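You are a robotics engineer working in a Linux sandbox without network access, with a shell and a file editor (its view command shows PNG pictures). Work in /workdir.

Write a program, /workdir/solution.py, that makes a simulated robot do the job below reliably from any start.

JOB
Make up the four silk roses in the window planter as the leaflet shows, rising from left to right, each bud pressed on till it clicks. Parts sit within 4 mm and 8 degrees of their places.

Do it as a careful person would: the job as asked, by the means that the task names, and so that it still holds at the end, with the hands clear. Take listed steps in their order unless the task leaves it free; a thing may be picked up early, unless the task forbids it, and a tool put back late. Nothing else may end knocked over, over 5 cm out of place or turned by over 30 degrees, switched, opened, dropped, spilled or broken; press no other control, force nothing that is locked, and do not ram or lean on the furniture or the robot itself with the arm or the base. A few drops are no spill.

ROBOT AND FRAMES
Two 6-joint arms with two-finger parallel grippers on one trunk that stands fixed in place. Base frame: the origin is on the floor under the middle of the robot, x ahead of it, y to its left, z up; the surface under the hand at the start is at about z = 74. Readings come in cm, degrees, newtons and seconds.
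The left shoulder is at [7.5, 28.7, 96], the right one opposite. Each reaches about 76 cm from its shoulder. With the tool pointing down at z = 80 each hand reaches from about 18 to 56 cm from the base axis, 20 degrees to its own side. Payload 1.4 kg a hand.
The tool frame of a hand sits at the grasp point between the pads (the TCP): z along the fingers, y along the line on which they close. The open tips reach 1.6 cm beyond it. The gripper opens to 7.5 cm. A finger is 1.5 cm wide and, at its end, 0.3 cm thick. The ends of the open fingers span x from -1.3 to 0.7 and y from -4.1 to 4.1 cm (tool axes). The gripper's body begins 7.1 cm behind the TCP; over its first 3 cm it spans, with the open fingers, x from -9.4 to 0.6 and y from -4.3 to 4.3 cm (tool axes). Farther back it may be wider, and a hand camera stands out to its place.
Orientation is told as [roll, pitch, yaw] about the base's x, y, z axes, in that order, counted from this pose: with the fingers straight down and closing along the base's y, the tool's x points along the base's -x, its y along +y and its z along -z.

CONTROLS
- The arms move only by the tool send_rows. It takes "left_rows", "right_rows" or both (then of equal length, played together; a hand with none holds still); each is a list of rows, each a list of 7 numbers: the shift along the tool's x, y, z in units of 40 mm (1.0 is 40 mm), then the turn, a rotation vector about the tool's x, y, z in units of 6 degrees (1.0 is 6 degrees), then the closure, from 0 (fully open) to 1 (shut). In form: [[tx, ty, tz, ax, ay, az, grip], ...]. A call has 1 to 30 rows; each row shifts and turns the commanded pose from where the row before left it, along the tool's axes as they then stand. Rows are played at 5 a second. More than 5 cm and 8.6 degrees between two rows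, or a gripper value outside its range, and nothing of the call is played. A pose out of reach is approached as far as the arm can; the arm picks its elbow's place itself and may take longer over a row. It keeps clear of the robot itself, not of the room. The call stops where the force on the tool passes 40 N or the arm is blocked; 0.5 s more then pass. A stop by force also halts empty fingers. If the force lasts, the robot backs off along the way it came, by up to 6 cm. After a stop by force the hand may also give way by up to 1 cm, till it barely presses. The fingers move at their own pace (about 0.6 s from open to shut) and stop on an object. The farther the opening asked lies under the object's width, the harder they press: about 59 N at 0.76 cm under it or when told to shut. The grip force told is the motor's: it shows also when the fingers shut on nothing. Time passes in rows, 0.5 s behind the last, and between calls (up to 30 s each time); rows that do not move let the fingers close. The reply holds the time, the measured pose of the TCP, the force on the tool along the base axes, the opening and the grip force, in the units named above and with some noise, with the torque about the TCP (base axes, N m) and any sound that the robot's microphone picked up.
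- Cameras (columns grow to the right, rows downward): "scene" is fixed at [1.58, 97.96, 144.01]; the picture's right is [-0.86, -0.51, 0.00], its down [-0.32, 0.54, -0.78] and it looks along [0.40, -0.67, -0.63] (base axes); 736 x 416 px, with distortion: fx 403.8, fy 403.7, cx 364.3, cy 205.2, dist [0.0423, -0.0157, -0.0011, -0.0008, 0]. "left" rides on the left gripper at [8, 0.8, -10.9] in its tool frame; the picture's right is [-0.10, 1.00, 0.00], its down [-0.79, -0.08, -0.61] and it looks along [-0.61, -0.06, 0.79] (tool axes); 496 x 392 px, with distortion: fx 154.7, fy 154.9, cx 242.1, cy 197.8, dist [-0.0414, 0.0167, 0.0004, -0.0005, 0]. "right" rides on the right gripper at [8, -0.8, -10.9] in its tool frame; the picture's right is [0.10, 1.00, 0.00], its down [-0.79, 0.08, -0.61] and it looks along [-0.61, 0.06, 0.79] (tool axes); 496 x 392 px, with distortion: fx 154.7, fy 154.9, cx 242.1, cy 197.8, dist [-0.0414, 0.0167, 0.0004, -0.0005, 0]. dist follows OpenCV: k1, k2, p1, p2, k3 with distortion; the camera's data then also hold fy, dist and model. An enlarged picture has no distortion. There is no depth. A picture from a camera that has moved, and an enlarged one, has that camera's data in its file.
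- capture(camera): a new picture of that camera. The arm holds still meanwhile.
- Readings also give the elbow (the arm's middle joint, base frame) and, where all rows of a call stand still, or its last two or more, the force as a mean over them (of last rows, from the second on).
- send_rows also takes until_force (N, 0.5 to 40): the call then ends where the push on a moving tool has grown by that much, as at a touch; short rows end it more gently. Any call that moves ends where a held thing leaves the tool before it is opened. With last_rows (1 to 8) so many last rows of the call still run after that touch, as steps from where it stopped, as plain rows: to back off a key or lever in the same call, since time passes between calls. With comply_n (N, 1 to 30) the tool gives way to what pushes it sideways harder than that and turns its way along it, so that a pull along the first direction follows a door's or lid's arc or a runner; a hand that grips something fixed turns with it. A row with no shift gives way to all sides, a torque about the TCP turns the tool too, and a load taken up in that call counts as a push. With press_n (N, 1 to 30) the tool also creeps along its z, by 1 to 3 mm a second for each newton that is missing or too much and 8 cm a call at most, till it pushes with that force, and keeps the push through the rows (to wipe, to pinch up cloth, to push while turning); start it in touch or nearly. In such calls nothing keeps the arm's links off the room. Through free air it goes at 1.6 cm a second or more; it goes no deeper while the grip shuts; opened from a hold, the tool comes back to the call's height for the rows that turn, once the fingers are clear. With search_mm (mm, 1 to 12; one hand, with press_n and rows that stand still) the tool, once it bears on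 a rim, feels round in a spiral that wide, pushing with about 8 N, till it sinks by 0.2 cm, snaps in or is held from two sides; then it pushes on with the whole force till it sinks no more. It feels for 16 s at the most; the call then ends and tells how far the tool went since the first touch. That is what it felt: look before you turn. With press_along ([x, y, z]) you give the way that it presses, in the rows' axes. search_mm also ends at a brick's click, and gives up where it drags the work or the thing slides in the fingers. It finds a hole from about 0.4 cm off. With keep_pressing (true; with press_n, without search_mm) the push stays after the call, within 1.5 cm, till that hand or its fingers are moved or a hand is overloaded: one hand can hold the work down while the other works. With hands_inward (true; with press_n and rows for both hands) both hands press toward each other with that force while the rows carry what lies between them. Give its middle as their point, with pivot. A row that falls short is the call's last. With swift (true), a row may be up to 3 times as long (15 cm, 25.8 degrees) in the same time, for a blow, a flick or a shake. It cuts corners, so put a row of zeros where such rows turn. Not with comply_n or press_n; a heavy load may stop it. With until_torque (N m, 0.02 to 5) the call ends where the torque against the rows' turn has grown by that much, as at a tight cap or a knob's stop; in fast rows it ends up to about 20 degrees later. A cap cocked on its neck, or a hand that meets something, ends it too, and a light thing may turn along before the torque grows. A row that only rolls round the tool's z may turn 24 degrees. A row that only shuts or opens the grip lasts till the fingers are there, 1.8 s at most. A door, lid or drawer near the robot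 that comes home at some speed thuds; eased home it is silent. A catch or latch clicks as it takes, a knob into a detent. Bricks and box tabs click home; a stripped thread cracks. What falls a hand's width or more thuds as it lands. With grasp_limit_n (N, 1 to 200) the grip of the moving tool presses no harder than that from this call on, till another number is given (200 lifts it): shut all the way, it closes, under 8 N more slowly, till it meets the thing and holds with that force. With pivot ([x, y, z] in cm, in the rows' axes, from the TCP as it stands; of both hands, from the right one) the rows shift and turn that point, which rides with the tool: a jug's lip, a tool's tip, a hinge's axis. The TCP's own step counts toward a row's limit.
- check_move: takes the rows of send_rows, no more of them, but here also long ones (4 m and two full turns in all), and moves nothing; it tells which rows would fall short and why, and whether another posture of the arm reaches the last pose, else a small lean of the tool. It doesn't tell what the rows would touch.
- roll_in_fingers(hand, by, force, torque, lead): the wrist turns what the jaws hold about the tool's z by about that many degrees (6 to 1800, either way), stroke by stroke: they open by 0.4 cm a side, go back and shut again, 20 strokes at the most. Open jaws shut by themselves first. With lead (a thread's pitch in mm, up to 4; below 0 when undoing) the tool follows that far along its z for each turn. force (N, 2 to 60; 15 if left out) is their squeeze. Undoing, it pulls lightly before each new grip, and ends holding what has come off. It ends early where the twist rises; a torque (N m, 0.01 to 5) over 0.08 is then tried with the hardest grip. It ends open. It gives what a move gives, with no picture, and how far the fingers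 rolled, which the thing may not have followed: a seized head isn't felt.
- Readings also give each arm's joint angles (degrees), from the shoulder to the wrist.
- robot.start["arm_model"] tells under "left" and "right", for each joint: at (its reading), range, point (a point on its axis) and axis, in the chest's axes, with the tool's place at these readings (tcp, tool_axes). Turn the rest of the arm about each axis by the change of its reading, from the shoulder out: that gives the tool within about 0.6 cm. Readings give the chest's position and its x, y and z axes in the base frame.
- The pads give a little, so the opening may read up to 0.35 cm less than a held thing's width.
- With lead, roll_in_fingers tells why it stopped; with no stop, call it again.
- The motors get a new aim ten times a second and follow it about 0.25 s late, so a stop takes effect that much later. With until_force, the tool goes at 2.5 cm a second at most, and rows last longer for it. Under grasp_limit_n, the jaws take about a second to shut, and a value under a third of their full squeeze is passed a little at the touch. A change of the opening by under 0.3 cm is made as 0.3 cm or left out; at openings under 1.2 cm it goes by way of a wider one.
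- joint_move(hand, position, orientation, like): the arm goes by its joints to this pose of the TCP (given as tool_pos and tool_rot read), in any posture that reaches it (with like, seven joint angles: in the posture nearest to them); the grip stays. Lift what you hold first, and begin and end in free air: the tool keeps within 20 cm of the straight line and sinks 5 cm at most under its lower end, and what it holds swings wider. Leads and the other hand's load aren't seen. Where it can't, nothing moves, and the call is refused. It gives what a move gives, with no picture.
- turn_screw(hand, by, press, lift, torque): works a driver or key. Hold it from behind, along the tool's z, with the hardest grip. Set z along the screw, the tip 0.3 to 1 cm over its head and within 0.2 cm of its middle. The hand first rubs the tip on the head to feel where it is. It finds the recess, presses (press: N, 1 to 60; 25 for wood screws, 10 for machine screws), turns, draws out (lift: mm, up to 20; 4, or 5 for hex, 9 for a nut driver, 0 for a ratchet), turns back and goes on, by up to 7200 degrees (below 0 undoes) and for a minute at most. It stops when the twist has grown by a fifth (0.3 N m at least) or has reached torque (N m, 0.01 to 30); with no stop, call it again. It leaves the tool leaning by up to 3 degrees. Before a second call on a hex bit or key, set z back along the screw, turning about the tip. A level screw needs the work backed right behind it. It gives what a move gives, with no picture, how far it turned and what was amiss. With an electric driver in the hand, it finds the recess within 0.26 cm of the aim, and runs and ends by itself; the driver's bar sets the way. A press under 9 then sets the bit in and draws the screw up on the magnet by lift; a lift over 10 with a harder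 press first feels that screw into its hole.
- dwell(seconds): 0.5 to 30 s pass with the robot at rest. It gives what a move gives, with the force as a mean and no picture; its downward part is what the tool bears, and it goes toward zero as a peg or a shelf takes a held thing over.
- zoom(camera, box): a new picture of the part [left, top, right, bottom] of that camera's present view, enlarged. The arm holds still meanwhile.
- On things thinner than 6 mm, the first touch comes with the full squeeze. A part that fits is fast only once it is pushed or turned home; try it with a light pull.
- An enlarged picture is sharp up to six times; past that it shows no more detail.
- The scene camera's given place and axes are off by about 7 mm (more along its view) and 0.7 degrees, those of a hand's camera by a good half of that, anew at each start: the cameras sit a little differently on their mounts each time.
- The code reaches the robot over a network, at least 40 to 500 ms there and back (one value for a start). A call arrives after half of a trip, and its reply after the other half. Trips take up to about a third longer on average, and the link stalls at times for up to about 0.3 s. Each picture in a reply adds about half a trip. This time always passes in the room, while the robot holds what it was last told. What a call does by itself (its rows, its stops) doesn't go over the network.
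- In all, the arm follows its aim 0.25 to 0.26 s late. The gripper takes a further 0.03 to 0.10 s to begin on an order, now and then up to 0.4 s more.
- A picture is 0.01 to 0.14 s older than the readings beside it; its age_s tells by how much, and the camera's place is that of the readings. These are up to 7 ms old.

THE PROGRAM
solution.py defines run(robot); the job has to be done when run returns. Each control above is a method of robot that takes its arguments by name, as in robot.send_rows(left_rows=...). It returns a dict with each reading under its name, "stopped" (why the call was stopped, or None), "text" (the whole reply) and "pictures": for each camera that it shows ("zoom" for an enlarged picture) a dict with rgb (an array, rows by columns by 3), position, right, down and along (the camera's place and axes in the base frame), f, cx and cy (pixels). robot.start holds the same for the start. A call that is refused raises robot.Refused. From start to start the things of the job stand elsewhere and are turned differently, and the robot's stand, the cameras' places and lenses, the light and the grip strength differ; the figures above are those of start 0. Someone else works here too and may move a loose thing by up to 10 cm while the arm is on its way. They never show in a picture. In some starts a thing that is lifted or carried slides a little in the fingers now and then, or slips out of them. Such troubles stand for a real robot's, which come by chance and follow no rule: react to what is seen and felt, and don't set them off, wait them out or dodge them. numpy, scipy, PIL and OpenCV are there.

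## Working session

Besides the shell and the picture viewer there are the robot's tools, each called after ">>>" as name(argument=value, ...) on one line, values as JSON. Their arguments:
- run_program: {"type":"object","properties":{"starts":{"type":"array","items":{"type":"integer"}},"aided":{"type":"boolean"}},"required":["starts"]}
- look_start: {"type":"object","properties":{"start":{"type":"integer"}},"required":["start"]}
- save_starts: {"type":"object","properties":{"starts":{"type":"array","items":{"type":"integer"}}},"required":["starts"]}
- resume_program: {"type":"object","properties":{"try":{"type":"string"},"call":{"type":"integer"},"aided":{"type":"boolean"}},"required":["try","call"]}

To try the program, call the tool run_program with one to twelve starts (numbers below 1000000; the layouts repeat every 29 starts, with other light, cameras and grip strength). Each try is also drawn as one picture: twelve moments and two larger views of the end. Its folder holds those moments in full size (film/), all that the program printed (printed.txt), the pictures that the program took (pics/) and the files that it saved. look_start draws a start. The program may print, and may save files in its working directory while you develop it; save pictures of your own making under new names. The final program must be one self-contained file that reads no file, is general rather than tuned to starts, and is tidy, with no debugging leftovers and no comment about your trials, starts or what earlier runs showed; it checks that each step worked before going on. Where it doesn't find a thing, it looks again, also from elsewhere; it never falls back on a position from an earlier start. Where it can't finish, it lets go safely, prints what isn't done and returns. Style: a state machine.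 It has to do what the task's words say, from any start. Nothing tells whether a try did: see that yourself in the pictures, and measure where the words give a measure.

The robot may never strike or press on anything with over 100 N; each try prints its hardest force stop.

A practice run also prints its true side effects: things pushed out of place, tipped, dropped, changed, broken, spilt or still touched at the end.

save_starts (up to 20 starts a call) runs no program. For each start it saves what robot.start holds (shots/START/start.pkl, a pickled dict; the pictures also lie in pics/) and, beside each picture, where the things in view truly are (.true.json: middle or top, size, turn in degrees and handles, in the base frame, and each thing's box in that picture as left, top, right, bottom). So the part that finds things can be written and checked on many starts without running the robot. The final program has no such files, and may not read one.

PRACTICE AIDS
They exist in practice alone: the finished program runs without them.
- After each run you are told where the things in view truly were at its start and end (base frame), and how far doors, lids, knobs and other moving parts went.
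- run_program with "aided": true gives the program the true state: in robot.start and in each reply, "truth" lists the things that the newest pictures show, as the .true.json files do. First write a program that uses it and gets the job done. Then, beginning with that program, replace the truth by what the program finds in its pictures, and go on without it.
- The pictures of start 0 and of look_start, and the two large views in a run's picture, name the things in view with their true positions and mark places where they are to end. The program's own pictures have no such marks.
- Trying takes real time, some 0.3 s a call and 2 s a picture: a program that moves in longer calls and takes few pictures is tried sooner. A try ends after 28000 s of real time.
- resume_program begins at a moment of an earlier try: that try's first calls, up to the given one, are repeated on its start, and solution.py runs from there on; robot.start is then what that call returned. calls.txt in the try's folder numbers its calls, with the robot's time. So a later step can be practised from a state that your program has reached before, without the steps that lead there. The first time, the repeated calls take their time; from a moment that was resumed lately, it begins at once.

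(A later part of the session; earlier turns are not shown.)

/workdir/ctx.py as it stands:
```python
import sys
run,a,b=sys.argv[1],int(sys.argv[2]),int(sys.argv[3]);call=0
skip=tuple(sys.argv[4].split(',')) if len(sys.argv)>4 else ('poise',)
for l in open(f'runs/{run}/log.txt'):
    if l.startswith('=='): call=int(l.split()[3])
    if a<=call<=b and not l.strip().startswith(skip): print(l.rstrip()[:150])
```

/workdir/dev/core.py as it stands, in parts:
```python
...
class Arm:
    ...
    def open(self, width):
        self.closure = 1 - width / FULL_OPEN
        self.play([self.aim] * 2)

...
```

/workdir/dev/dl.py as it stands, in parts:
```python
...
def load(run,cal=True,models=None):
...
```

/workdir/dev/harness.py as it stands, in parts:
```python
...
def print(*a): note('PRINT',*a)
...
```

```bash
cd /workdir; cat src/80_job.py
```

```text
# ---------------------------------------------------------------------------------------------
# The job, as a state machine
# ---------------------------------------------------------------------------------------------

# Postures (degrees) that show the whole table and move every joint widely.
SURVEY_POSTURES = {
    "left": [(40, 15, 80, 65, 20, 35), (55, 25, 70, 65, 15, 80), (60, 10, 85, 75, 0, 0), (35, 30, 60, 80, 5, -35),
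             (45, 20, 80, 50, -15, -40), (70, -10, 120, 65, 35, -70), (20, -20, 130, 20, -20, -65),
             (-15, 25, 90, 30, 40, -75), (-45, 20, 80, 70, -35, -85), (-30, -5, 95, 80, -20, -40),
             (-55, 15, 90, 75, -40, 85), (0, -20, 120, 55, 25, 80), (-20, 5, 120, 35, 0, -20),
             (30, 0, 125, 45, 10, 55)],
    "right": [(-70, -15, 125, 80, -40, 80), (-25, 10, 85, 70, 0, 0), (-45, -15, 115, 60, -25, -80),
              (-15, 0, 95, 75, -30, -25), (30, -15, 125, 20, -25, -80), (30, 30, 60, 65, -40, -90),
              (40, 35, 65, 75, 35, -70), (60, -20, 125, 75, 25, -60), (55, 5, 95, 70, 40, 85),
              (45, 5, 110, 15, 30, 75), (35, 30, 65, 75, -5, 75), (20, 40, 85, 35, 0, 0), (0, 15, 115, 35, -10, -30)]}
PARKED = {"left": np.r_[60 * DEG, TUCKED], "right": np.r_[-40 * DEG, TUCKED]}
TRAVEL_PACE = 3.0                                                   # cm a row
HOLD_SPREAD = [0.06, 0.1, 0.06, 0.15, 0.15, 0.15]                   # how far a part may sit off in the fingers
SLIP_SPREAD = [0.2, 0.2, 0.2, 0.25, 0.25, 0.25]                     # the same after a slip
SLIP_TILTS = [turned(about(1, tilt * DEG), 0.8 * Z) for tilt in (0, 18, -18, 36, -36)]
PATIENCE = 18                            # setbacks over one part, after which the job is given up


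class State(Enum):
    SURVEY = auto()
    CHOOSE = auto()
    SEARCH = auto()
    PICK = auto()
    CARRY = auto()
    SET_DOWN = auto()
    AIM = auto()
    THREAD = auto()
    PRESS = auto()
    STRAIGHTEN = auto()
    RELEASE = auto()
    CHECK = auto()
    RECOVER = auto()
    FINISH = auto()
    DONE = auto()


FITTING = {State.CARRY, State.AIM, State.THREAD, State.PRESS, State.STRAIGHTEN, State.RELEASE, State.CHECK}


class Job:
    """Each state is the method of that name, which returns the next state. A Trouble leads to RECOVER."""

    def __init__(self, robot):
        self.robot, self.arms = robot, [Arm(robot, side) for side in SHOULDER]
        self.arms[0].other, self.arms[1].other = self.arms[::-1]
        self.world = World()
        self.planner = Planner(self.world, self.arms)
        self.state, self.failed = State.SURVEY, None
        self.arm, self.rose = self.arms[0], 0
        self.part = self.grasp = self.target = None
        self.early = False               # whether the part is only being brought into the open
        self.trail = None                # where the part in work was last known to be
        self.poor_views = []             # places from which the other hand has watched in vain
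        self.poor_grasps = []            # poses of the hand in which it has failed to take a part
        self.setbacks = np.zeros(4, int)                            # for each rose, since it last got a part

    def run(self):
        while self.state is not State.DONE:
            checkpoint(self)  #DEV
            try:
                self.state = getattr(self, self.state.name.lower())()
            except (Trouble, self.robot.Refused, ValueError) as trouble:     # ValueError: a fit with too little data
                print(f"{self.state.name.lower()}: {trouble}")
                self.setbacks[self.rose] += 1
                self.failed = self.failed if self.state is State.RECOVER else self.state
                excess = self.setbacks[self.rose] - PATIENCE
                self.state = State.RECOVER if excess < 5 else State.FINISH if excess < 8 else State.DONE
        undone = [str(part) for part in self.world.parts if part.rose is None]
        print(f"Not fitted: {', '.join(undone)}." if undone else "All four roses are made up.")

    def open_steps(self):
        """Rose and pattern of each part that is still to be fitted in the leaflet's present step."""
        counts = [len(self.world.rose(rose)) for rose in range(4)]
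        return [(rose, part) for rose, part in enumerate(self.world.parts[4 * min(counts):][:4])
                if counts[rose] == min(counts)]

    def lost(self):
        return [part for part in self.world.parts if part.T is None and part is not self.arm.part]

    def mouth(self):
        return self.world.mouth(self.rose, self.part.shape)[:3, 3]

    # Moves and looks

    def travel(self, arm, q):
        if abs(q - arm.q).max() > DEG:
            path = self.planner.route(arm, q) if self.world.mapped else np.linspace(arm.q, q, 20)[1:]
            if path is None:
                raise Trouble(f"the {arm.side} arm has no free way")
            arm.follow(path, TRAVEL_PACE)

    def park(self, arm):
        self.travel(arm, PARKED[arm.side])

    def approach(self, arm, tool):
        """Travels to a pose of the hand, once the other arm has made way."""
        if self.planner.in_the_way(arm, tool):
            self.park(arm.other)
        self.travel(arm, arm.model.joints(tool))

    def go_to_see(self, arms, point, distance, slope, tried, **options):
        """Brings one of the arms to where it sees the point well, and returns that arm."""
        for _ in range(4):
            choices = [(*self.planner.viewpoint(arm, point, distance, slope, tried, **options), arm) for arm in arms]
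            cost, tool, arm = min(choices, key=lambda choice: choice[0])
            if cost < np.inf:
                arm.closure, eye = 0, (tool @ arm.model.camera_in_tool())[:3, 3]
                note('viewpoint', arm.side, cost, eye - point)  #DEV
                if arm.other in arms and self.planner.in_the_way(arm, tool):
                    self.park(arm.other)
                if (path := self.planner.route(arm, arm.model.joints(tool))) is not None:
                    arm.follow(path, TRAVEL_PACE)
                    return arm
                tried = [*tried, eye, eye]
        raise Trouble("there is no place to look from")

    def watch_rose(self, tool):
        """Lets the other hand watch the rose from the side, past the fingers of the working hand at this pose."""
        arm, shape, point = self.arm, self.part.shape, self.mouth() + Z
        half, own_sight = shape.grip_width / 2, unit((point - (tool @ arm.model.camera_in_tool())[:3, 3])[:2])
        fingers = [Block(tool, [-1.3, y, -3], [0.6, y + 0.5, 1.6]) for y in (-half - 0.5, half)]

        def drawback(eyes):
            hidden = sum(finger.crossed(eyes[:, None], transform(tool @ arm.hold, shape.marrow)) for finger in fingers)
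            alike = (unit((point - eyes)[:, :2]) @ own_sight) ** 2
            return 4 * hidden.mean(1) ** 2 + 1.2 * alike / (1.01 - alike)

        self.go_to_see([arm.other], point, 20, 28 * DEG, self.poor_views, drawback=drawback,
                       but=[self.part, *self.world.rose(self.rose)], other_tool=np.array([tool, arm.tool]))

    def look_around(self, spot, radius, level=TABLE_Z + 3):
        """Views of what lies around the spot at this level, from four sides."""
        spot, views = np.r_[spot[:2], level], []
        for _ in range(4):
            arm = self.go_to_see([arm for arm in self.arms if not arm.part], spot, 14 + 0.7 * radius, 50 * DEG,
                                 tried=[view.eye for view in views])
            views.append(arm.look(spot + lathe([(radius, -3), (radius, 3)]), 0))
        return views

    def tour(self):
        """Views of the whole table; after a setback, from other places than before."""
        views, turn = [], np.eye(6)[0] * 7 * np.sin(2 * self.setbacks[self.rose])
        for arm in self.arms:
            self.park(arm.other)
            arm.closure = 0
            for q in np.radians(SURVEY_POSTURES[arm.side] + turn):
                if not self.world.mapped or self.planner.gaps(arm, arm.model.tool(q), FULL_OPEN).min() > 2:
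                    self.travel(arm, q)
                    views += [arm.zoom(box) for box in WIDE_BOXES]
        return views

    def find_lost(self, views):
        """Looks for the lost parts in the views, and again from nearby wherever their colours show."""
        self.world.find_parts(views, self.lost())
        for colour in {part.colour for part in self.lost()}:
            for spot in self.world.unexplained(views, colour)[:2]:
                if any(part.colour == colour for part in self.lost()):
                    note('closer', colour, spot)  #DEV
                    self.world.find_parts(views + self.look_around(spot, 8), self.lost(), least=0.45)

    def find_on_roses(self):
        """Looks whether lost parts of the present step sit on the roses."""
        for rose, pattern in self.open_steps():
            if part := next((part for part in self.lost() if part.like(pattern)), None):
                seat = self.planner.seats(part, rose)[0]
                middle = transform(seat, part.shape.middle)
                views = self.look_around(middle, 6, middle[2])
                fit = max((self.world.fit_loose(part.shape, part.colour, T, views) for T in seat @ SPINS[:15]),
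                          key=lambda fit: fit.merit)
                note('on rose', rose, fit, (fit.T - seat)[:3, 3])  #DEV
                if fit.agreement > 0.55 and norm((fit.T - seat)[:3, 3]) < 1:
                    part.T = fit.T

    def see_hold(self, views):
        """Measures how the part sits in the fingers, from the hand's own view and any others."""
        arm, part = self.arm, self.part
        views = [self.world.clean(view, transform(arm.held, part.shape.marrow), [part.colour]) for view in views]
        hold, tool = arm.hold, arm.tool
        best = first = locate(part.shape.pieces(part.colour, hold), tool, views[0], HOLD_SPREAD[:3])
        for tilt, slip in itertools.product(SLIP_TILTS, part.shape.slips()) if first.agreement < 0.75 else ():
            slipped = tilt @ arm.hold @ slip
            fit = fit_outline(part.shape.pieces(part.colour, slipped), tool, views[:1], SLIP_SPREAD, 0.8, 9)
            if fit.merit > 1.3 * best.merit and (fit.agreement > 0.8 or first.agreement < 0.4):
                best, hold = fit, inverse(tool) @ fit.T @ slipped
                note('slipped', rotvec(tilt[:3, :3])[1] / DEG, rotvec(slip[:3, :3])[2] / DEG, slip[2, 3], fit)  #DEV
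        T = measure(part.shape.pieces(part.colour, hold), arm.tool, views, HOLD_SPREAD)
        if T is None:
            raise Trouble(f"the {part} doesn't show in the hand")
        note('hold', rotvec((inverse(arm.tool) @ T @ hold @ inverse(arm.hold))[:3, :3]) / DEG, 'at', transform(inverse(arm.tool) @ T @ hold, max(part.shape.grip_heights) * Z), arm.opening)  #DEV
        arm.hold = inverse(arm.tool) @ T @ hold

    def see_planter(self, arm):
        return self.world.confirm_planter(arm.look(transform(self.world.planter.T, SOCKETS), 3))

    def let_go(self, lift):
        arm, tool = self.arm, self.arm.tool
        self.part.T, arm.part = arm.held, None
        self.trail = self.part.middle
        arm.relax()
        arm.open(self.part.shape.open_width)
        arm.rise(tool, lift)

    # States

    def survey(self):
        """Calibrates the arms and maps the table."""
        world, models, views = self.world, [arm.model for arm in self.arms], self.tour()
        agreeing, spots = calibrate_arms(models, views)
        note('agreeing', agreeing)  #DEV
        if agreeing < 200:
            raise Trouble("the pictures have too little in common")
        level = levelling(spots)
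        for model in models:
            own = [view for view in views if view.model is model]
            model.move_world(level)
            balance_white(model, own)
            own[0].refresh()
            calibrate_fingers(model, [own[::2], own[1::2]])
        for view in views:
            view.refresh()
        world.find_leaflet(transform(level, spots))
        world.find_rack(views)
        world.find_planter(views)
        if not world.mapped:
            raise Trouble("the leaflet, the rack or the planter doesn't show")
        world.find_trays(views)
        self.find_lost(views)
        world.find_room()
        return State.CHOOSE

    def choose(self):
        """Chooses the next part, the hand that takes it, and the grasp. A troublesome part waits for its fellows.

        Before the first stem goes in, parts that the roses would shut in are brought into the open.
        """
        world, steps = self.world, [step for step in self.open_steps() if self.setbacks[step[0]] < PATIENCE]
        if not steps:
            return State.FINISH
        early = [] if any(part.rose is not None for part in world.parts) else self.planner.shut_in()
        early = [(rose, part) for rose, part in early if self.setbacks[rose] < PATIENCE // 2]
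        self.rose, pattern = min(early or steps, key=lambda step: self.setbacks[step[0]] // 4)
        self.early, parts = bool(early), [pattern] if early else world.loose_like(pattern, self.rose)
        if not parts:
            raise Trouble(f"no {pattern} is to be seen")
        cost, self.part, self.arm, self.grasp = self.planner.best_grasp(parts, self.rose, self.poor_grasps, self.early)
        note('choose', self.part, self.part.middle, 'tilt', angle_between(self.part.T[:3, 2], Z) / DEG, self.arm.side, cost)  #DEV
        if cost == np.inf:
            self.trail, self.part.T = self.part.middle, None
            raise Trouble(f"no hand can take the {self.part}")
        return State.PICK

    def search(self):
        """Looks for the planter if it has been moved, and for lost parts: where they were, then everywhere."""
        world = self.world
        if not world.planter_sure:
            world.find_planter(self.look_around(world.planter.T[:3, 3], 24))
            if not world.planter_sure:
                raise Trouble("the planter doesn't show")
        if self.arm.part:
            return State.CARRY
        if self.lost() and self.trail is not None:
            self.find_lost(self.look_around(self.trail, 15))
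        if self.lost():
            self.find_lost(self.tour())
        self.find_on_roses()
        return State.CHOOSE

    def pick(self):
        """Comes down on the part, looking at it on the way, grips it and lifts it."""
        arm, part, shape, planned = self.arm, self.part, self.part.shape, self.part.T @ self.grasp
        lift = HOVER if self.world.perch(part) is None else shape.hover
        self.trail, self.poor_views, arm.clicked = part.middle, [], False
        self.poor_grasps.append(planned)

        def grasp_in_sight():
            if not self.world.confirm(part, arm.look(transform(part.T, shape.skin), 1.5)):
                raise Trouble(f"the {part} is no longer where it was")
            return shifted(planned, transform(part.T @ self.grasp - planned, Z))

        arm.closure = 1 - shape.open_width / FULL_OPEN
        self.approach(arm, raised(planned, HOVER))
        if not self.see_planter(arm):
            raise Trouble("the planter is no longer where it was")
        tool = grasp_in_sight()
        for attempt, tolerance in enumerate((0.25, 0.35, 0.6)):
            arm.poise(raised(tool, 0.6 * HOVER), 0.2)
            arm.line(tool if attempt else grasp_in_sight(), 0.5)
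            tool = grasp_in_sight()
            note('at grasp', (arm.tool - tool)[:3, 3])  #DEV
            if norm((tool - arm.tool)[:3, 3]) < tolerance:
                break
        else:
            raise Trouble(f"the hand doesn't get down to the {part}")
        arm.grip(shape.grip_force)
        note('gripped', arm.opening, (inverse(part.T @ self.grasp) @ arm.tool)[:3, 3])  #DEV
        if not arm.spans(part):
            part.T = None
            raise Trouble(f"the fingers have missed the {part}")
        arm.part, arm.hold, part.T = part, inverse(arm.tool) @ part.T, None
        arm.rise(arm.tool, lift)
        self.see_hold([arm.look(transform(arm.held, shape.skin), 1.5)])
        self.poor_grasps.pop()
        return State.CARRY

    def carry(self):
        """Brings the part over its rose, where the other hand watches, or else over a free spot."""
        arm, part, setbacks = self.arm, self.part, self.setbacks[self.rose]
        aside = self.early or len(self.poor_views) > 2 or setbacks >= PATIENCE
        self.target, final = self.planner.best_place(arm, self.rose, aside)
        note('carry', final, self.target[:3, 3], self.target[:3, 2], arm.model.joints(self.target @ inverse(arm.hold)) / DEG)  #DEV
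        if not final:
            self.approach(arm, raised(self.target @ inverse(arm.hold), HOVER))
            return State.SET_DOWN
        hover = shifted(self.target, part.shape.hover * Z) @ inverse(arm.hold)
        rise = next((rise for rise in (6, 4, 2) if arm.model.slack(shifted(hover, rise * Z)) > 4 * DEG), 0.5)
        self.approach(arm, shifted(hover, rise * Z))
        if not self.see_planter(arm):
            raise Trouble("the planter is no longer where it was")
        self.watch_rose(hover)
        arm.poise(hover, 0.3)
        return State.AIM

    def set_down(self):
        """Sets the part down on the table, by touch, and checks where it stands."""
        arm, part = self.arm, self.part
        arm.poise(shifted(self.target, 2 * Z) @ inverse(arm.hold), 0.3)
        for height in (-0.3, -0.6, -0.9, -1.3, -1.7, -2.2):
            lag = arm.lower(shifted(self.target, height * Z))
            note('down', height, lag, arm.force)  #DEV
            if lag > 0.9 or 0.45 < lag < 0.3 - height:
                break
        self.let_go(HOVER)
        if not self.world.confirm(part, arm.look(transform(part.T, part.shape.skin), 2.0)):
            raise Trouble(f"the {part} has not stayed as it was set down")
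        self.setbacks[self.rose] += 1
        return State.CHOOSE

    def aim(self):
        """Lines the part up with its socket or stem, both seen in the same two pictures."""
        arm, part, world = self.arm, self.part, self.world
        for tolerance in (0.15, 0.2, 0.25, 0.3):
            points = np.vstack([transform(arm.held, part.shape.skin), self.mouth() - 3 * Z])
            views = [hand.look(points, 1.5) for hand in (arm, arm.other)]
            self.see_hold(views)
            offset = world.rose_offset(self.rose, part, arm.held, views)
            if offset is None:
                raise Trouble(f"the place for the {part} doesn't show")
            seats, R = shifted(self.planner.seats(part, self.rose), offset), arm.held[:3, :3]
            self.target = seats[(seats[:, :3, 0] @ R[:, 0]).argmax()]
            if part.shape is not SPRIG:
                self.target[:3, :3] = swing(R[:, 2], Z) @ R
            hover = shifted(self.target, part.shape.hover * Z)
            shift, turn = norm((hover - arm.held)[:3, 3]), norm(rotvec(hover[:3, :3].T @ R))
            note('aim off', (hover - arm.held)[:3, 3], turn / DEG)  #DEV
            if turn > 20 * DEG or arm.model.slack(np.array([hover, self.target]) @ inverse(arm.hold)).min() < -DEG:
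                raise Trouble(f"the {part} has turned in the fingers")
            arm.poise(hover @ inverse(arm.hold), 0.09)
            if shift < 0.8 and turn < 5 * DEG and norm((hover - arm.held)[:2, 3]) < tolerance:
                return State.THREAD
        raise Trouble(f"the {part} can't be lined up")

    def thread(self):
        """Lowers the part onto its seat in steps. Where it lags it is caught, and a tremble may free it."""
        arm, depth = self.arm, self.part.shape.depth
        for height in [*(h for h in depth - np.array([0.7, 1.3, 2.2, 4.2, 6.2]) if h > 0.2), -0.3]:
            goal = shifted(self.target, height * Z)
            lag = arm.lower(goal)
            note('thread', height - depth, (arm.held - goal)[:3, 3], arm.force)  #DEV
            if min(lag, height + lag) > 0.45:
                lag = arm.lower(goal, settle=True)
                note(' tremble', (arm.held - goal)[:3, 3], arm.force)  #DEV
            on_tip = self.part.shape not in STEMS and height + lag > depth - 0.12
            if on_tip or lag > 1.0:
                break
        if height + lag > 0.45:
            raise Trouble(f"the {self.part} is caught {height + lag:.1f} cm above its seat")
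        return State.PRESS if self.part.shape is BUD else State.RELEASE

    def press(self):
        """Presses the bud down, harder and harder, till it clicks."""
        arm = self.arm
        arm.goal = arm.q
        for force in range(12, 28, 3):
            if not arm.clicked:
                arm.push(-force * Z)
                note('press', force, (arm.held - self.target)[:3, 3], arm.force, arm.opening)  #DEV
        return State.STRAIGHTEN if arm.clicked else State.RELEASE

    def straighten(self):
        """Turns the finished rose by its bud till the leaves point as they should."""
        arm, sprig = self.arm, self.world.rose(self.rose)[1]
        for _ in range(3):
            views = [hand.look(transform(sprig.T, SPRIG.skin), 1.5) for hand in (arm, arm.other)]
            twist = self.world.twist(self.rose, sprig, views)
            if abs(twist) < 3.5 * DEG:
                break
            tool = turned(about(2, -twist), arm.held[:3, 3]) @ arm.tool
            if arm.model.slack(shifted(tool, np.outer([0, BUD.hover], Z))).min() < 2 * DEG:
                break
            arm.line(tool, 0.5)
        return State.RELEASE

    def release(self):
        self.let_go(self.part.shape.hover)
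        self.poor_views = []
        return State.CHECK

    def check(self):
        """Checks that the part sits where it should; if it doesn't, it counts as loose and is taken anew."""
        arm, part, world = self.arm, self.part, self.world
        part.T = seat = pose(self.target[:3, :3], self.planner.seats(part, self.rose)[0, :3, 3])
        if self.poor_views:
            self.watch_rose(arm.tool)
        points = transform(seat, part.shape.skin)
        views = [hand.look(np.vstack([points, seat[:3, 3] - 3 * Z, self.mouth()]), 1.5) for hand in (arm, arm.other)]
        if self.poor_views and part.shape.leaves:
            part.T = seat @ spun(world.twist(self.rose, part, views))
        offset = world.rose_offset(self.rose, part, part.T, views)
        T = measure(above(part.pieces(), TABLE_Z + PLANTER_HEIGHT - seat[2, 3]), part.T,
                    [world.clean(view, points, [part.colour], [part, *world.rose(self.rose)]) for view in views],
                    [0.05, 0.05, 0.15, 0.15, 0.15, 0.15])
        if offset is None and T is not None and part.shape in STEMS:
            offset = (seat - T)[:3, 3]   # the stem hides its socket, but can stand here only in it
        note('sits', offset, None if T is None else rotvec(T[:3, :3] @ seat[:3, :3].T) / DEG)  #DEV
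        if not (part.shape is BUD and arm.clicked):
            if offset is None or T is None:
                raise Trouble(f"the {part} doesn't show on its seat")
            turn = norm(rotvec(T[:3, :3] @ seat[:3, :3].T) * [1, 1, part.shape is SPRIG])
            if part.shape is BUD or norm(offset) > 0.6 or turn > 7 * DEG:
                part.T = T
                self.setbacks[self.rose] += 1
                return State.CHOOSE
        part.rose, self.setbacks[self.rose], self.trail = self.rose, 0, None
        return State.CHOOSE

    def recover(self):
        """Takes stock after a setback, lifts the hand clear, and goes on from what is known."""
        arm, part, world = self.arm, self.part, self.world
        given_up = self.setbacks[self.rose] >= PATIENCE
        if self.failed is State.SURVEY:
            return State.DONE if self.setbacks[self.rose] > 2 else State.SURVEY
        on_rose = self.failed in FITTING and norm(arm.held[:2, 3] - self.mouth()[:2]) < 2.5
        self.poor_views.append(arm.other.model.camera(arm.other.q)[:3, 3])
        if arm.part:
            arm.grip(part.shape.grip_force)
            if arm.opening < 0.15:
                self.trail, arm.part = arm.held[:3, 3], None
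        if arm.part and on_rose and arm.clicked:
            return State.STRAIGHTEN if self.failed in (State.THREAD, State.PRESS) else State.RELEASE
        if part and not arm.part:
            arm.open(max(part.shape.open_width, arm.opening))
        arm.relax()
        if self.failed is State.PICK:
            arm.rise(arm.tool, self.trail[2] + part.shape.height / 2 + HOVER - arm.tool[2, 3])
        elif on_rose or self.failed is State.SET_DOWN:
            arm.rise(arm.tool, (self.target - arm.held)[2, 3] + max(part.shape.hover, 3))
        if on_rose and not arm.part:
            if len(self.poor_views) < 4:
                return State.CHECK
            part.T = None
        planter_there = world.planter_sure and all(self.see_planter(hand) for hand in self.arms)
        if not given_up and (not planter_there or self.lost()):
            return State.SEARCH
        return State.CARRY if arm.part else State.CHOOSE

    def finish(self):
        """Parks the arms. Anything still held is first brought as low as it goes, and let go there."""
        arm = self.arm
        if arm.part:
            tools = shifted(arm.tool, np.arange(0, -40, -0.5)[:, None] * Z)
            room = np.c_[self.planner.gaps(arm, tools, arm.opening), arm.model.slack(tools) / (6 * DEG),
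                         self.world.clearance(transform(tools @ arm.hold, arm.part.shape.marrow))].min(1)
            with contextlib.suppress(Trouble):
                arm.line(tools[(room[1:] < 0.3).argmax()])
            self.let_go(HOVER)
        self.park(arm.other)
        self.park(arm)
        return State.DONE


def run(robot):
    Job(robot).run()
```

```bash
cd /workdir; python ctx.py 024_start55 585 640 | cut -c1-220 | head -120
```

```text
== CARRY call 592 t 1178 cpu 108 done 16
carry True [42.42 31.27 87.49] [ 0. -0.  1.] [  0.59   0.73 121.23  24.13  -4.98  -8.1 ]
planter there <0.94 12.0/12.3 d0.06 #383>
viewpoint right 3.32 [-14.38 -21.42  14.66]
== AIM call 596 t 1194 cpu 109 done 16
 see <0.93 8.7/8.8 d0.10 #384> [-0.01  0.04 -0.  ]
 see <0.93 6.5/6.5 d0.15 #385> [-0.18  0.1  -0.05]
 measure <0.95 8.6/8.8 6.3/6.4 d0.04 #386>
hold [ 0.1  -1.15 -0.27] at [-0.04  0.01  1.43] 3.03
 pair <0.93 8.6/8.7 d0.10 #387> <0.86 15.7/17.7 d0.12 #388> [-0.   -0.   -0.01] [-0.11  0.09  0.13] sight [ 12.76   1.51 -16.44]
 pair <0.92 6.3/6.4 d0.15 #389> <0.82 16.4/19.6 d0.14 #390> [-0.17  0.1  -0.04] [-0.32  0.21  0.08] sight [ 14.4   21.23 -19.31]
 offset [-0.16  0.09  0.17] res 0.01
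aim off [-0.1   0.12  0.08] 1.25
== THREAD call 600 t 1202 cpu 109 done 16
thread -0.70 [0.07 0.01 0.06] [ 0.2 -0.9  0.9]
thread -1.40 [ 0.22 -0.03  0.19] [-0.2  0.3  2.2]
== PRESS call 602 t 1208 cpu 109 done 16
STOP time: 1212.6
left_tool_pos: [42.08, 31.23, 92.2]
left_tool_rot: [-0.7, -33.3, 11.1]
left_ft_force: [0.1, 0.1, 1.1]
left_wrist_torque: [-0.01, 0.0, 0.06]
left_gripper_width: 3.03
left_finger_force: 44.6
left_joint angles: [-0.7, 1.4, 0.0, 120.0, 25.6, 95.0, 8.7
PRINT press: the left arm was stopped: out of reach
== RECOVER call 603 t 1213 cpu 109 done 16
STOP time: 1215.2
left_tool_pos: [42.09, 31.19, 92.19]
left_tool_rot: [-0.7, -33.2, 11.1]
left_ft_force: [-1.5, 0.2, 0.3]
left_wrist_torque: [-0.01, -0.06, 0.01]
left_gripper_width: 3.03
left_finger_force: 44.9
left_joint angles: [-0.6, 1.5, 0.0, 120.0, 25.6, 95.0,
PRINT recover: the left arm was stopped: out of reach
== RECOVER call 606 t 1215 cpu 109 done 16
STOP time: 1217.7
left_tool_pos: [42.1, 31.19, 92.19]
left_tool_rot: [-0.7, -33.2, 11.1]
left_ft_force: [-1.9, -0.4, -0.1]
left_wrist_torque: [0.0, -0.03, 0.03]
left_gripper_width: 3.03
left_finger_force: 45.2
left_joint angles: [-0.6, 1.5, 0.0, 120.0, 25.6, 95.0,
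PRINT recover: the left arm was stopped: out of reach
== RECOVER call 609 t 1218 cpu 109 done 16
STOP time: 1220.3
left_tool_pos: [42.1, 31.19, 92.19]
left_tool_rot: [-0.7, -33.2, 11.1]
left_ft_force: [-1.6, 0.0, -0.7]
left_wrist_torque: [0.01, -0.07, 0.0]
left_gripper_width: 3.03
left_finger_force: 44.7
left_joint angles: [-0.6, 1.5, 0.0, 120.0, 25.7, 95.0, 8
PRINT recover: the left arm was stopped: out of reach
== RECOVER call 612 t 1220 cpu 109 done 16
STOP time: 1222.9
left_tool_pos: [42.1, 31.19, 92.19]
left_tool_rot: [-0.7, -33.2, 11.1]
left_ft_force: [-0.6, -0.5, -0.5]
left_wrist_torque: [0.01, -0.03, 0.0]
left_gripper_width: 3.03
left_finger_force: 44.6
left_joint angles: [-0.6, 1.5, 0.0, 120.0, 25.7, 95.0,
PRINT recover: the left arm was stopped: out of reach
== RECOVER call 615 t 1223 cpu 110 done 16
STOP time: 1225.5
left_tool_pos: [42.11, 31.19, 92.19]
left_tool_rot: [-0.7, -33.2, 11.1]
left_ft_force: [-0.5, 1.0, -0.4]
left_wrist_torque: [-0.02, -0.02, -0.01]
left_gripper_width: 3.03
left_finger_force: 44.7
left_joint angles: [-0.6, 1.5, 0.0, 120.0, 25.7, 95.
PRINT recover: the left arm was stopped: out of reach
== RECOVER call 618 t 1226 cpu 110 done 16
STOP time: 1228.1
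left_tool_pos: [42.11, 31.19, 92.19]
left_tool_rot: [-0.7, -33.2, 11.1]
left_ft_force: [-0.7, -0.4, -0.1]
left_wrist_torque: [0.02, -0.03, -0.01]
left_gripper_width: 3.03
left_finger_force: 45.1
left_joint angles: [-0.6, 1.5, 0.0, 119.9, 25.7, 95.
PRINT recover: the left arm was stopped: out of reach
== RECOVER call 621 t 1228 cpu 110 done 16
STOP time: 1230.7
left_tool_pos: [42.11, 31.19, 92.19]
left_tool_rot: [-0.7, -33.2, 11.1]
left_ft_force: [-0.4, 0.3, -0.6]
left_wrist_torque: [0.05, -0.04, -0.02]
left_gripper_width: 3.03
left_finger_force: 44.8
left_joint angles: [-0.6, 1.5, 0.0, 119.9, 25.7, 95.0
PRINT recover: the left arm was stopped: out of reach
== RECOVER call 624 t 1231 cpu 110 done 16
STOP time: 1233.3
left_tool_pos: [42.11, 31.19, 92.19]
left_tool_rot: [-0.7, -33.2, 11.1]
left_ft_force: [-1.9, -0.1, -0.2]
left_wrist_torque: [0.01, 0.0, 0.03]
left_gripper_width: 3.03
left_finger_force: 45.0
left_joint angles: [-0.6, 1.5, 0.0, 119.9, 25.7, 95.0,
PRINT recover: the left arm was stopped: out of reach
== RECOVER call 627 t 1233 cpu 110 done 16
STOP time: 1235.9
left_tool_pos: [42.11, 31.19, 92.19]
left_tool_rot: [-0.7, -33.2, 11.1]
left_ft_force: [-2.0, 0.3, -0.3]
left_wrist_torque: [-0.03, 0.01, 0.0]
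left_gripper_width: 3.03
left_finger_force: 44.5
left_joint angles: [-0.6, 1.5, 0.0, 119.9, 25.7, 95.0,
PRINT recover: the left arm was stopped: out of reach
== RECOVER call 630 t 1236 cpu 110 done 16
STOP time: 1238.4
left_tool_pos: [42.11, 31.19, 92.19]
left_tool_rot: [-0.7, -33.2, 11.1]
```

```bash
cd /workdir; grep -n "red bud" runs/024_start97/log.txt | head; cat src/60_arm.py
```

```text
31:found red bud [ 46.27 -11.29  75.87] 0.00 <0.95 10.6/11.3 12.2/12.6 8.6/9.2 9.6/9.7 11.1/11.2 d0.03 #15>
1093:choose red bud [ 46.27 -11.29  75.87] tilt 0.00 left 3.77
# ---------------------------------------------------------------------------------------------
# Moving an arm
# ---------------------------------------------------------------------------------------------

class Trouble(Exception):
    """A step has not worked."""


TREMBLE = np.outer([0, 2.2, -2.0, 1.8, -1.6, 1.45, -1.3, 1.15, -1.0, 0.8, -0.6, 0], [1, 1, -1, 1, 1, 1])
STIFFNESS = np.array([80.0, 80.0, 80.0, 10.0, 10.0, 10.0])            # N m per radian
MOST_GIVE = 22 * DEG                     # how far a joint's aim may lead it in a push
STROKE = np.r_[np.linspace(0.1, 1, 10), 1, 1, np.linspace(1, 0, 10)]
PICTURE, PICTURE_CENTRE, FOCAL_LENGTH = np.array([496, 392]), np.array([245, 197]), 153.0
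WIDE_BOXES = ([0, 10, 248, 206], [248, 10, 496, 206])


def dead_band(side, q):
    """How far friction holds each joint back; it grows with the joint's load."""
    load = abs(gravity_torques(side, q))
    return np.minimum([0.2, 0.07, 0.05, 0.2, 0.3, 0.32] + load * [0, 0.076, 0.068, 0.3, 0.3, 0], 1.05) * DEG


def raised(tools, height):
    """The hand so far above these poses; close to the robot it also backs away from the deck."""
    away = np.clip(DECK.high[0] + 6.5 - tools[..., 0, 3:], 0, np.maximum(0.8 * (height - 1.2), 0))
    return shifted(tools, height * Z + away * X)


class Arm:
    """One arm, moved by the true poses of its hand. It leads its aim by what friction holds back."""

    def __init__(self, robot, side):
        self.robot, self.side, self.model = robot, side, ArmModel(side)
        self.other = None
        self.read(robot.start)
        self.goal = self.aim = self.q    # the joint readings that are wanted, and those that are commanded
        self.closure = 1 - self.opening / FULL_OPEN
        self.part = self.hold = None     # what the hand holds, and its pose in the tool frame
        self.clicked = False

    def read(self, reply):
        R = Rotation.from_euler("xyz", reply[f"{self.side}_tool_rot"], degrees=True).as_matrix() @ TOOL_DOWN
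        self.q = joints_for(self.side, pose(R, reply[f"{self.side}_tool_pos"]))
        self.force = np.array(reply.get(f"{self.side}_mean force", reply[f"{self.side}_ft_force"]))  #DEV
        self.opening = reply[f"{self.side}_gripper_width"]

    @property
    def tool(self):
        return self.model.tool(self.q)

    @property
    def held(self):
        return self.tool @ self.hold

    def play(self, aims, **options):
        path = np.array([self.aim, *aims])
        steps = inverse(forward(self.side, path[:-1])) @ forward(self.side, path[1:])
        long = np.flatnonzero((norm(steps[:, :3, 3]) > 4.9) | (norm(rotvec(steps[:, :3, :3])) > 8.4 * DEG))
        aims = np.insert(path[1:], long, (path[long] + path[long + 1]) / 2, axis=0)
        for first in range(0, len(aims), 30):
            poses = forward(self.side, np.array([self.aim, *aims[first:first + 30]]))
            steps = inverse(poses[:-1]) @ poses[1:]
            rows = np.c_[steps[:, :3, 3] / 4, rotvec(steps[:, :3, :3]) / (6 * DEG),
                         np.full(len(steps), np.clip(self.closure, 0, 1))]
            reply = self.robot.send_rows(**{f"{self.side}_rows": rows.tolist()}, **options)
            self.aim = aims[first + len(rows) - 1]
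            self.read(reply)
            self.other.read(reply)
            self.clicked |= any(sound in str(reply.get("heard")) for sound in ("click", "snap"))
            if reply["stopped"] or "out of reach" in reply["text"]:
                self.goal = self.aim = self.q
                raise Trouble(f"the {self.side} arm was stopped: {reply['stopped'] or 'out of reach'}")

    def follow(self, path, pace, settle=False):
        """Goes through joint readings at about pace (cm a row); with settle it ends in a fading tremble."""
        path = np.array([self.goal, *path])
        poses = forward(self.side, path)
        steps = inverse(poses[:-1]) @ poses[1:]
        turns = np.maximum(norm(rotvec(steps[:, :3, :3])), abs(np.diff(path, axis=0)).max(1))
        way = np.r_[0, np.cumsum(np.maximum(norm(steps[:, :3, 3]), turns / (1.8 * DEG)) + 1e-9)]
        s = np.linspace(0, 1, int(way[-1] / pace) + 2)
        s = s - 0.3 * np.sin(2 * np.pi * s) / (2 * np.pi)
        rows = np.array([np.interp(s * way[-1], way, joint) for joint in path.T]).T
        leads = np.clip(np.diff(rows, axis=0) / (0.06 * DEG), -1, 1)
        bands, self.goal = dead_band(self.side, rows[1:]), path[-1]
        self.play([*rows[1:] + leads * bands, *(self.goal + TREMBLE * bands[-1] if settle else ())])

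    def line(self, T, pace=1.0, settle=False):
        self.follow(self.model.joints(straight(self.model.tool(self.goal), T)), pace, settle)

    def poise(self, T, tolerance):
        """Brings the hand to T through free air. Trembling frees the joints, and so shows where the aim truly is."""
        for _ in range(3):
            self.line(T, settle=True)
            tip = self.hold[:3, 3] if self.part else np.zeros(3)
            note('poise', transform(self.tool - T, tip))  #DEV
            if norm(transform(self.tool - T, tip)) < tolerance:
                break
            self.goal = self.aim = self.aim + np.clip(0.7 * (self.q - self.aim), -3 * DEG, 3 * DEG)

    def rise(self, start, height):
        """Goes up from the pose start by so much, or as far as it reaches."""
        tools = raised(start, np.arange(0.4, height + 0.4, 0.4)[:, None])
        if len(tools) and (reached := self.model.slack(tools) > DEG).any():
            self.follow(self.model.joints(tools[reached]), 1.0)

    def lower(self, T, settle=False):
        """Brings the held part gently toward T and returns how far above it the part stays."""
        self.line(T @ inverse(self.hold), 0.3, settle)
        return (self.held - T)[2, 3]

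    def push(self, force):
        """Leads the aim beyond the goal and back, so far that the hand, held up there, pushes with this force (N)."""
        tips = transform(self.model.tool(self.goal + np.r_[np.zeros((1, 6)), 1e-4 * np.eye(6)]), self.hold[:3, 3])
        torques = (tips[1:] - tips[0]) / 1e-4 @ force / 100
        give = torques * (1 / STIFFNESS + self.model.errors[6:12])
        give *= MOST_GIVE / max(abs(give).max(), MOST_GIVE)
        give += np.tanh(torques / 0.2) * dead_band(self.side, self.goal) / 2
        self.play(self.goal + np.outer(STROKE, give))

    def relax(self):
        """Takes the aim back to where the hand is, so that it pushes on nothing."""
        self.goal = self.q
        self.play(np.linspace(self.aim, self.goal, int(abs(self.goal - self.aim).max() / DEG) + 2)[1:])

    def grip(self, force):
        self.closure = 1.0
        self.play([self.aim] * 2, grasp_limit_n=force)

    def spans(self, part):
        """Whether the opening fits the part; a fallen one may be held where it is slimmer."""
        shape = part.shape
        least = shape.grip_width if part.T[2, 2] > 0.7 else 2 * shape.radius_at(min(shape.grip_heights))
        return max(least - 0.7, 0.15) < self.opening < shape.grip_width + 0.45

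    def open(self, width):
        self.closure = 1 - width / FULL_OPEN
        self.play([self.aim] * 2)

    def zoom(self, box):
        picture = self.robot.zoom(camera=self.side, box=[int(round(b)) for b in box])["pictures"]["zoom"]
        return View(self.model, picture, self.opening, (self.other.model, self.other.q, self.other.opening))

    def look(self, points, margin):
        """An enlarged picture of the points and of so much around them."""
        local = transform(inverse(self.model.camera(self.q)), points)
        pixels = local[:, :2] / np.maximum(local[:, 2:], 1) * FOCAL_LENGTH + PICTURE_CENTRE
        needed = np.ptp(pixels, axis=0) + 2 * margin * FOCAL_LENGTH / max(local[:, 2].mean(), 1)
        size = PICTURE * np.clip((needed / PICTURE).max(), 1 / 6, 0.7)
        corner = np.clip((pixels.min(0) + pixels.max(0) - size) / 2, 0, PICTURE - size)
        return self.zoom([*corner, *corner + size])
```

```bash
cd /workdir; python - <<'E'
import pickle
r=pickle.load(open('runs/024_start55/rec.pkl','rb'))
print(type(r), len(r))
x=r[0] if isinstance(r,list) else r
print(type(x), x.keys() if hasattr(x,'keys') else x)
E
cat dev/harness.py; sed -n 598,612p runs/024_start55/calls.txt | cut -c1-400
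```

```text
<class 'tuple'> 3
<class 'tuple'> ('start', {}, {'stopped': None, 'text': 'time: 0.0\nleft_tool_pos: [27.6, 44.28, 100.74]\nleft_tool_rot: [0.6, 0.0, 0.1]\nleft_ft_force: [-0.2, 0.8, -0.7]\nleft_wrist_torque: [0.05, 0.01, -0.04]\nleft_gripper_width: 7.51\nleft_finger_force: 0.0\nleft_joint angles: [-28.5, 5.4, 0.0, 92.8, 81.6, 90.5, -28.5]\nleft_elbow: [9.89, 32.09, 122.31]\nright_tool_pos: [33.48, -20.8, 97.47]\nright_tool_rot: [0.4, -0.1, 0.1]\nright_ft_force: [0.0, 0.2, 0.0]\nright_wrist_torque: [-0.03, 0.02, -0.02]\nright_gripper_width: 7.51\nright_finger_force: 0.0\nright_joint angles: [16.0, 12.9, 0.0, 91.4, 75.5, 89.6, 15.9]\nright_elbow: [13.59, -27.79, 121.69]\nchest position: [0.01, 0.01, 95.99]\nchest axes: [[1.0, -0.0002, 0.0], [0.0002, 1.0, 0.0], [0.0, 0.0, 1.0]]', 'time': 0.0, 'left_tool_pos': [27.6, 44.28, 100.74], 'left_tool_rot': [0.6, 0.0, 0.1], 'left_ft_force': [-0.2, 0.8, -0.7], 'left_wrist_torque': [0.05, 0.01, -0.04], 'left_gripper_width': 7.51, 'left_finger_force': 0.0, 'left_joint angles': [-28.5, 5.4, 0.0, 92.8, 81.6, 90.5, -28.5], 'left_elbow': [9.89, 32.09, 122.31], 'right_tool_pos': [33.48, -20.8, 97.47], 'right_tool_rot': [0.4, -0.1, 0.1], 'right_ft_force': [0.0, 0.2, 0.0], 'right_wrist_torque': [-0.03, 0.02, -0.02], 'right_gripper_width': 7.51, 'right_finger_force': 0.0, 'right_joint angles': [16.0, 12.9, 0.0, 91.4, 75.5, 89.6, 15.9], 'right_elbow': [13.59, -27.79, 121.69], 'chest position': [0.01, 0.01, 95.99], 'chest axes': [[1.0, -0.0002, 0.0], [0.0002, 1.0, 0.0], [0.0, 0.0, 1.0]], 'pictures': {'scene': {'position': array([-37.86,  84.84, 230.36]), 'right': array([-0.6633, -0.7484,  0.    ]), 'down': array([-0.6279,  0.5565, -0.5441]), 'along': array([ 0.4072, -0.3609, -0.839 ]), 'f': 555.9, 'cx': 364.3, 'cy': 205.2, 'fy': 555.7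, 'dist': array([ 0.0423, -0.0157, -0.0011, -0.0008,  0.    ]), 'model': 'radial', 'age_s': 0.051, 'rgb': array([[[155, 141, 123],
        [155, 143, 124],
        [155, 144, 124],
        ...,
        [128, 101,  70],
        [124, 100,  71],
        [138, 118,  90]],

       [[154, 142, 123],
        [152, 141, 122],
        [154, 143, 124],
        ...,
        [128, 102,  72],
        [132, 110,  83],
        [157, 139, 115]],

       [[155, 143, 123],
        [154, 142, 123],
        [155, 143, 125],
        ...,
        [128, 105,  77],
        [149, 131, 106],
        [160, 145, 124]],

       ...,

       [[186, 187, 185],
        [191, 192, 190],
        [193, 195, 193],
        ...,
        [162, 133,  99],
        [168, 139, 103],
        [169, 142, 105]],

       [[183, 185, 183],
        [189, 190, 188],
        [192, 193, 191],
        ...,
        [165, 137, 100],
        [169, 142, 105],
        [172, 144, 108]],

       [[181, 184, 184],
        [186, 188, 186],
        [192, 192, 190],
        ...,
        [166, 138, 100],
        [168, 142, 104],
        [168, 142, 104]]], shape=(416, 736, 3), dtype=uint8)}, 'right': {'position': array([ 25.51, -21.67, 108.32]), 'right': array([-0.0989,  0.9951,  0.0062]), 'down': array([0.7853, 0.0742, 0.6146]), 'along': array([ 0.611 ,  0.0656, -0.7889]), 'f': 154.7, 'cx': 242.1, 'cy': 197.8, 'fy': 154.9, 'dist': array([-0.0414,  0.0167,  0.0004, -0.0005,  0.    ]), 'model': 'radial', 'age_s': 0.019, 'rgb': array([[[128, 121, 103],
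        [128, 121, 103],
        [128, 119, 102],
        ...,
        [135, 110,  83],
        [141, 115,  88],
        [138, 113,  86]],

       [[124, 118, 101],
        [125, 119, 101],
        [128, 121, 104],
        ...,
        [140, 116,  85],
        [138, 114,  84],
        [135, 112,  83]],

       [[127, 120, 104],
        [125, 118, 101],
        [126, 118, 100],
        ...,
        [141, 116,  85],
        [138, 113,  83],
        [138, 114,  84]],

       ...,

       [[211, 183, 177],
        [210, 180, 175],
        [210, 179, 174],
        ...,
        [179, 154, 150],
        [180, 154, 149],
        [179, 154, 147]],

       [[208, 182, 174],
        [209, 180, 173],
        [211, 182, 176],
        ...,
        [180, 157, 151],
        [181, 156, 150],
        [178, 151, 146]],

       [[211, 183, 176],
        [210, 183, 175],
        [210, 182, 175],
        ...,
        [182, 158, 151],
        [181, 158, 150],
        [175, 150, 143]]], shape=(392, 496, 3), dtype=uint8)}, 'left': {'position': array([ 19.51,  44.91, 111.77]), 'right': array([0.0964, 0.9953, 0.0091]), 'down': array([ 0.7872, -0.0818,  0.6112]), 'along': array([ 0.6091, -0.0517, -0.7914]), 'f': 154.7, 'cx': 242.1, 'cy': 197.8, 'fy': 154.9, 'dist': array([-0.0414,  0.0167,  0.0004, -0.0005,  0.    ]), 'model': 'radial', 'age_s': 0.046, 'rgb': array([[[ 80,  81,  78],
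        [ 81,  80,  77],
        [ 83,  82,  78],
        ...,
        [147, 138, 117],
        [146, 137, 116],
        [147, 136, 116]],

       [[ 80,  81,  77],
        [ 82,  83,  78],
        [ 82,  83,  78],
        ...,
        [145, 135, 114],
        [144, 135, 113],
        [145, 136, 115]],

       [[ 83,  83,  79],
        [ 81,  81,  78],
        [ 80,  81,  77],
        ...,
        [143, 134, 113],
        [142, 135, 112],
        [144, 136, 115]],

       ...,

       [[161, 139, 131],
        [160, 138, 131],
        [160, 138, 129],
        ...,
        [161, 140, 136],
        [162, 140, 135],
        [164, 142, 137]],

       [[161, 138, 131],
        [160, 138, 130],
        [159, 137, 128],
        ...,
        [162, 140, 135],
        [161, 139, 135],
        [161, 139, 135]],

       [[159, 136, 130],
        [160, 136, 129],
        [159, 136, 128],
        ...,
        [165, 142, 139],
        [165, 142, 138],
        [163, 140, 136]]], shape=(392, 496, 3), dtype=uint8)}}, 'arm_model': {'left': {'at': [-28.54, 5.36, 0.0, 92.81, 81.6, 90.51, -28.46], 'range': [[-148.0, 173.0], [-88.0, 118.0], [0.0, 0.0], [2.0, 175.0], [-88.0, 88.0], [2.0, 178.0], [-118.0, 118.0]], 'point': [[6.0, 30.0, -4.09], [7.76, 30.95, 0.0], [7.76, 30.95, 0.0], [9.92, 32.13, 26.28], [31.98, 44.13, 28.75], [35.47, 46.03, 21.36], [32.0, 44.18, 17.82]], 'axis': [[0.0, 0.0, -1.0], [-0.4778, 0.8785, 0.0], [0.0, 0.0, 0.0], [-0.4778, 0.8785, 0.0], [-0.4778, 0.8785, 0.0], [0.8785, 0.4778, 0.0041], [0.0007, -0.0097, 1.0]], 'slides': [False, False, False, False, False, False, False], 'tcp': [27.59, 44.3, 4.72], 'tool_axes': [[-1.0, -0.0015, 0.0006], [-0.0015, 1.0, 0.0097], [-0.0007, 0.0097, -1.0]]}, 'right': {'at': [15.95, 12.89, 0.0, 91.43, 75.46, 89.65, 15.85], 'range': [[-148.0, 173.0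], [-88.0, 118.0], [0.0, 0.0], [2.0, 175.0], [-88.0, 88.0], [2.0, 178.0], [-118.0, 118.0]], 'point': [[6.0, -30.0, -4.09], [7.92, -29.45, 0.0], [7.92, -29.45, 0.0], [13.59, -27.83, 25.73], [37.84, -20.9, 25.49], [41.66, -19.81, 18.1], [37.87, -20.87, 14.56]], 'axis': [[0.0, 0.0, 1.0], [-0.2748, 0.9615, 0.0], [0.0, 0.0, 0.0], [-0.2748, 0.9615, 0.0], [-0.2748, 0.9615, 0.0], [-0.9615, -0.2748, -0.0039], [0.002, 0.007, -1.0]], 'slides': [False, False, False, False, False, False, False], 'tcp': [33.5, -20.78, 1.45], 'tool_axes': [[-1.0, -0.0017, -0.0021], [-0.0017, 1.0, 0.007], [0.002, 0.007, -1.0]]}}})


# ---- dev harness ----
import pickle as _pk, traceback as _tb, time as _time, io as _io, base64 as _b64, re as _re, zlib as _zl
np.set_printoptions(precision=2,suppress=True,linewidth=220)
class Rec:
    def __init__(s,robot,n=0): s.robot=robot;s.start=robot.start;s.Refused=robot.Refused;s.n=n;s.f=open('rec.pkl','wb');s.t=robot.start.get('time',0);_pk.dump(('start',{},robot.start),s.f)
    def __getattr__(s,name):
        def call(**kw):
            r=getattr(s.robot,name)(**kw);s.n+=1;s.t=r.get('time',s.t)
            if r.get('stopped') or 'out of reach' in r['text']: note('STOP',r['text'][:260])
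            if name!='zoom' or KEEP_PICS: _pk.dump((name,kw,r),s.f);s.f.flush()
            if name!='zoom' and _snd(r['text']): note('SOUND',_snd(r['text']))
            return r
        return call
def _snd(t): return ' '.join(l for l in t.splitlines() if _re.search('sound|heard|click|thud|crack',l.lower()))[:150]
def sound(arm): return ''
def _fmt(a):
    if isinstance(a,Fit): return f'<{a.agreement:.2f} '+' '.join(f'{f:.1f}/{s:.1f}' for f,s in zip(a.found,a.sought))+f' d{a.doubt:.2f} #{getattr(a,"pic","")}>'
    return f'{a:.2f}' if isinstance(a,float) else str(a)
def note(*a):
    for x in a:
        if isinstance(x,Fit) and not hasattr(x,'pic'):
            _G['k']=x.pic=_G.get('k',0)+1
            pieces,views=x.used
            if views: cv2.imwrite(f'f{x.pic}.jpg',np.hstack([_draw(v,pieces,x.T,f'{x.pic} {a[0]}') for v in views[:4]]),[cv2.IMWRITE_JPEG_QUALITY,92])
    _G['log'].write(' '.join(map(_fmt,a))+'\n');_G['log'].flush()
def print(*a): note('PRINT',*a)
def _draw(v,pieces,T,title,size=300):
    P=transform(T,np.concatenate([p.points for p in pieces]));c=(P.min(0)+P.max(0))/2;r=norm(P-c).max()*1.1+1
    s=size/2/(r*v.f/max(v.depth(c),1));p=v.project(c);up=unit(v.project(c+0.3*Z+0.02*X)-p);R=np.array([[-up[1],up[0]],[-up[0],-up[1]]])*s
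    A=np.c_[R,size/2-R@p];src=v.rgb[...,::-1].copy();h=v.labels==HIDDEN;src[h,0]=np.minimum(src[h,0],225)+30
    im=cv2.warpAffine(src,A,(size,size),flags=cv2.INTER_CUBIC);im=(255*(im/255.)**.7).astype(np.uint8)
    for q in v.project(outline(v,pieces,T)[0])@A[:,:2].T+A[:,2]:
        x,y=np.rint(q).astype(int)
        if 0<=x<size and 0<=y<size: im[y,x]=(255,255,255) if (x+y)%2 else (0,0,255)
    cv2.putText(im,title,(2,12),0,.45,(255,0,0));return im
_fit=fit_outline
def fit_outline(pieces,T,views,*a,**k):
    f=_fit(pieces,T,views,*a,**k);f.used=pieces,views;return f
_G={};KEEP_PICS=True;RESUME=None;STOP=None
_SH=STEMS+[SPRIG,CALYX,RING,BUD]
_CL={c.__name__:c for c in (Job,Arm,ArmModel,World,Planner,Part,Block)}
def _freeze(job):
    objs=[];ids={}
    class P(_pk.Pickler):
        def persistent_id(s,o):
            if isinstance(o,Rec): return ('robot',0)
            if isinstance(o,Shape): return ('shape',_SH.index(o))
            if isinstance(o,State): return ('state',o.name)
            if type(o).__name__ in _CL:
                if id(o) not in ids: ids[id(o)]=len(objs);objs.append(o)
                return ('obj',ids[id(o)])
    out=[];objs.append(job);ids[id(job)]=0
    for o in objs:
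        b=_io.BytesIO();P(b).dump({k:v for k,v in o.__dict__.items() if k!='dbg'});out.append((type(o).__name__,b.getvalue()))
    return _zl.compress(_pk.dumps(out))
def _thaw(data,robot):
    data=_pk.loads(_zl.decompress(data));objs=[object.__new__(_CL[n]) for n,_ in data]
    class U(_pk.Unpickler):
        def persistent_load(s,p): return {'robot':lambda i:robot,'shape':_SH.__getitem__,'state':State.__getitem__,'obj':objs.__getitem__}[p[0]](p[1])
    for o,(_,b) in zip(objs,data): o.__dict__.update(U(_io.BytesIO(b)).load())
    return objs[0]
class _Stop(Exception): pass
def checkpoint(job):
    r=job.robot;done=sum(p.rose is not None for p in job.world.parts)
    note(f'== {job.state.name} call {r.n} t {r.t:.0f} cpu {_time.process_time():.0f} done {done}')
    _pk.dump((r.n,job.state.name,_freeze(job)),_G['st']);_G['st'].flush()
    if STOP and STOP(job,done): raise _Stop
def run(robot):
    _G['log']=open('log.txt','w');_G['st']=open('states.pkl','wb');job=None
    try:
        if RESUME: job=_thaw(_b64.b64decode(RESUME[1]),Rec(robot,RESUME[0]));patch(job)
        else: job=Job(Rec(robot))
        job.run()
    except _Stop: note('stopped by harness')
    except Exception: note('CRASH',_tb.format_exc())
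    note('END done',sum(p.rose is not None for p in job.world.parts),'t',job.robot.t,'cpu',_time.process_time())
def patch(job): pass
598 1194.6 s zoom
599 1198.3 s send_rows
600 1201.6 s send_rows
601 1206.2 s send_rows
602 1207.6 s send_rows
603 1212.6 s send_rows
604 1213.6 s send_rows
605 1214.3 s send_rows
606 1215.2 s send_rows
607 1216.2 s send_rows
608 1217.0 s send_rows
609 1217.7 s send_rows
610 1218.7 s send_rows
611 1219.5 s send_rows
612 1220.3 s send_rows
```

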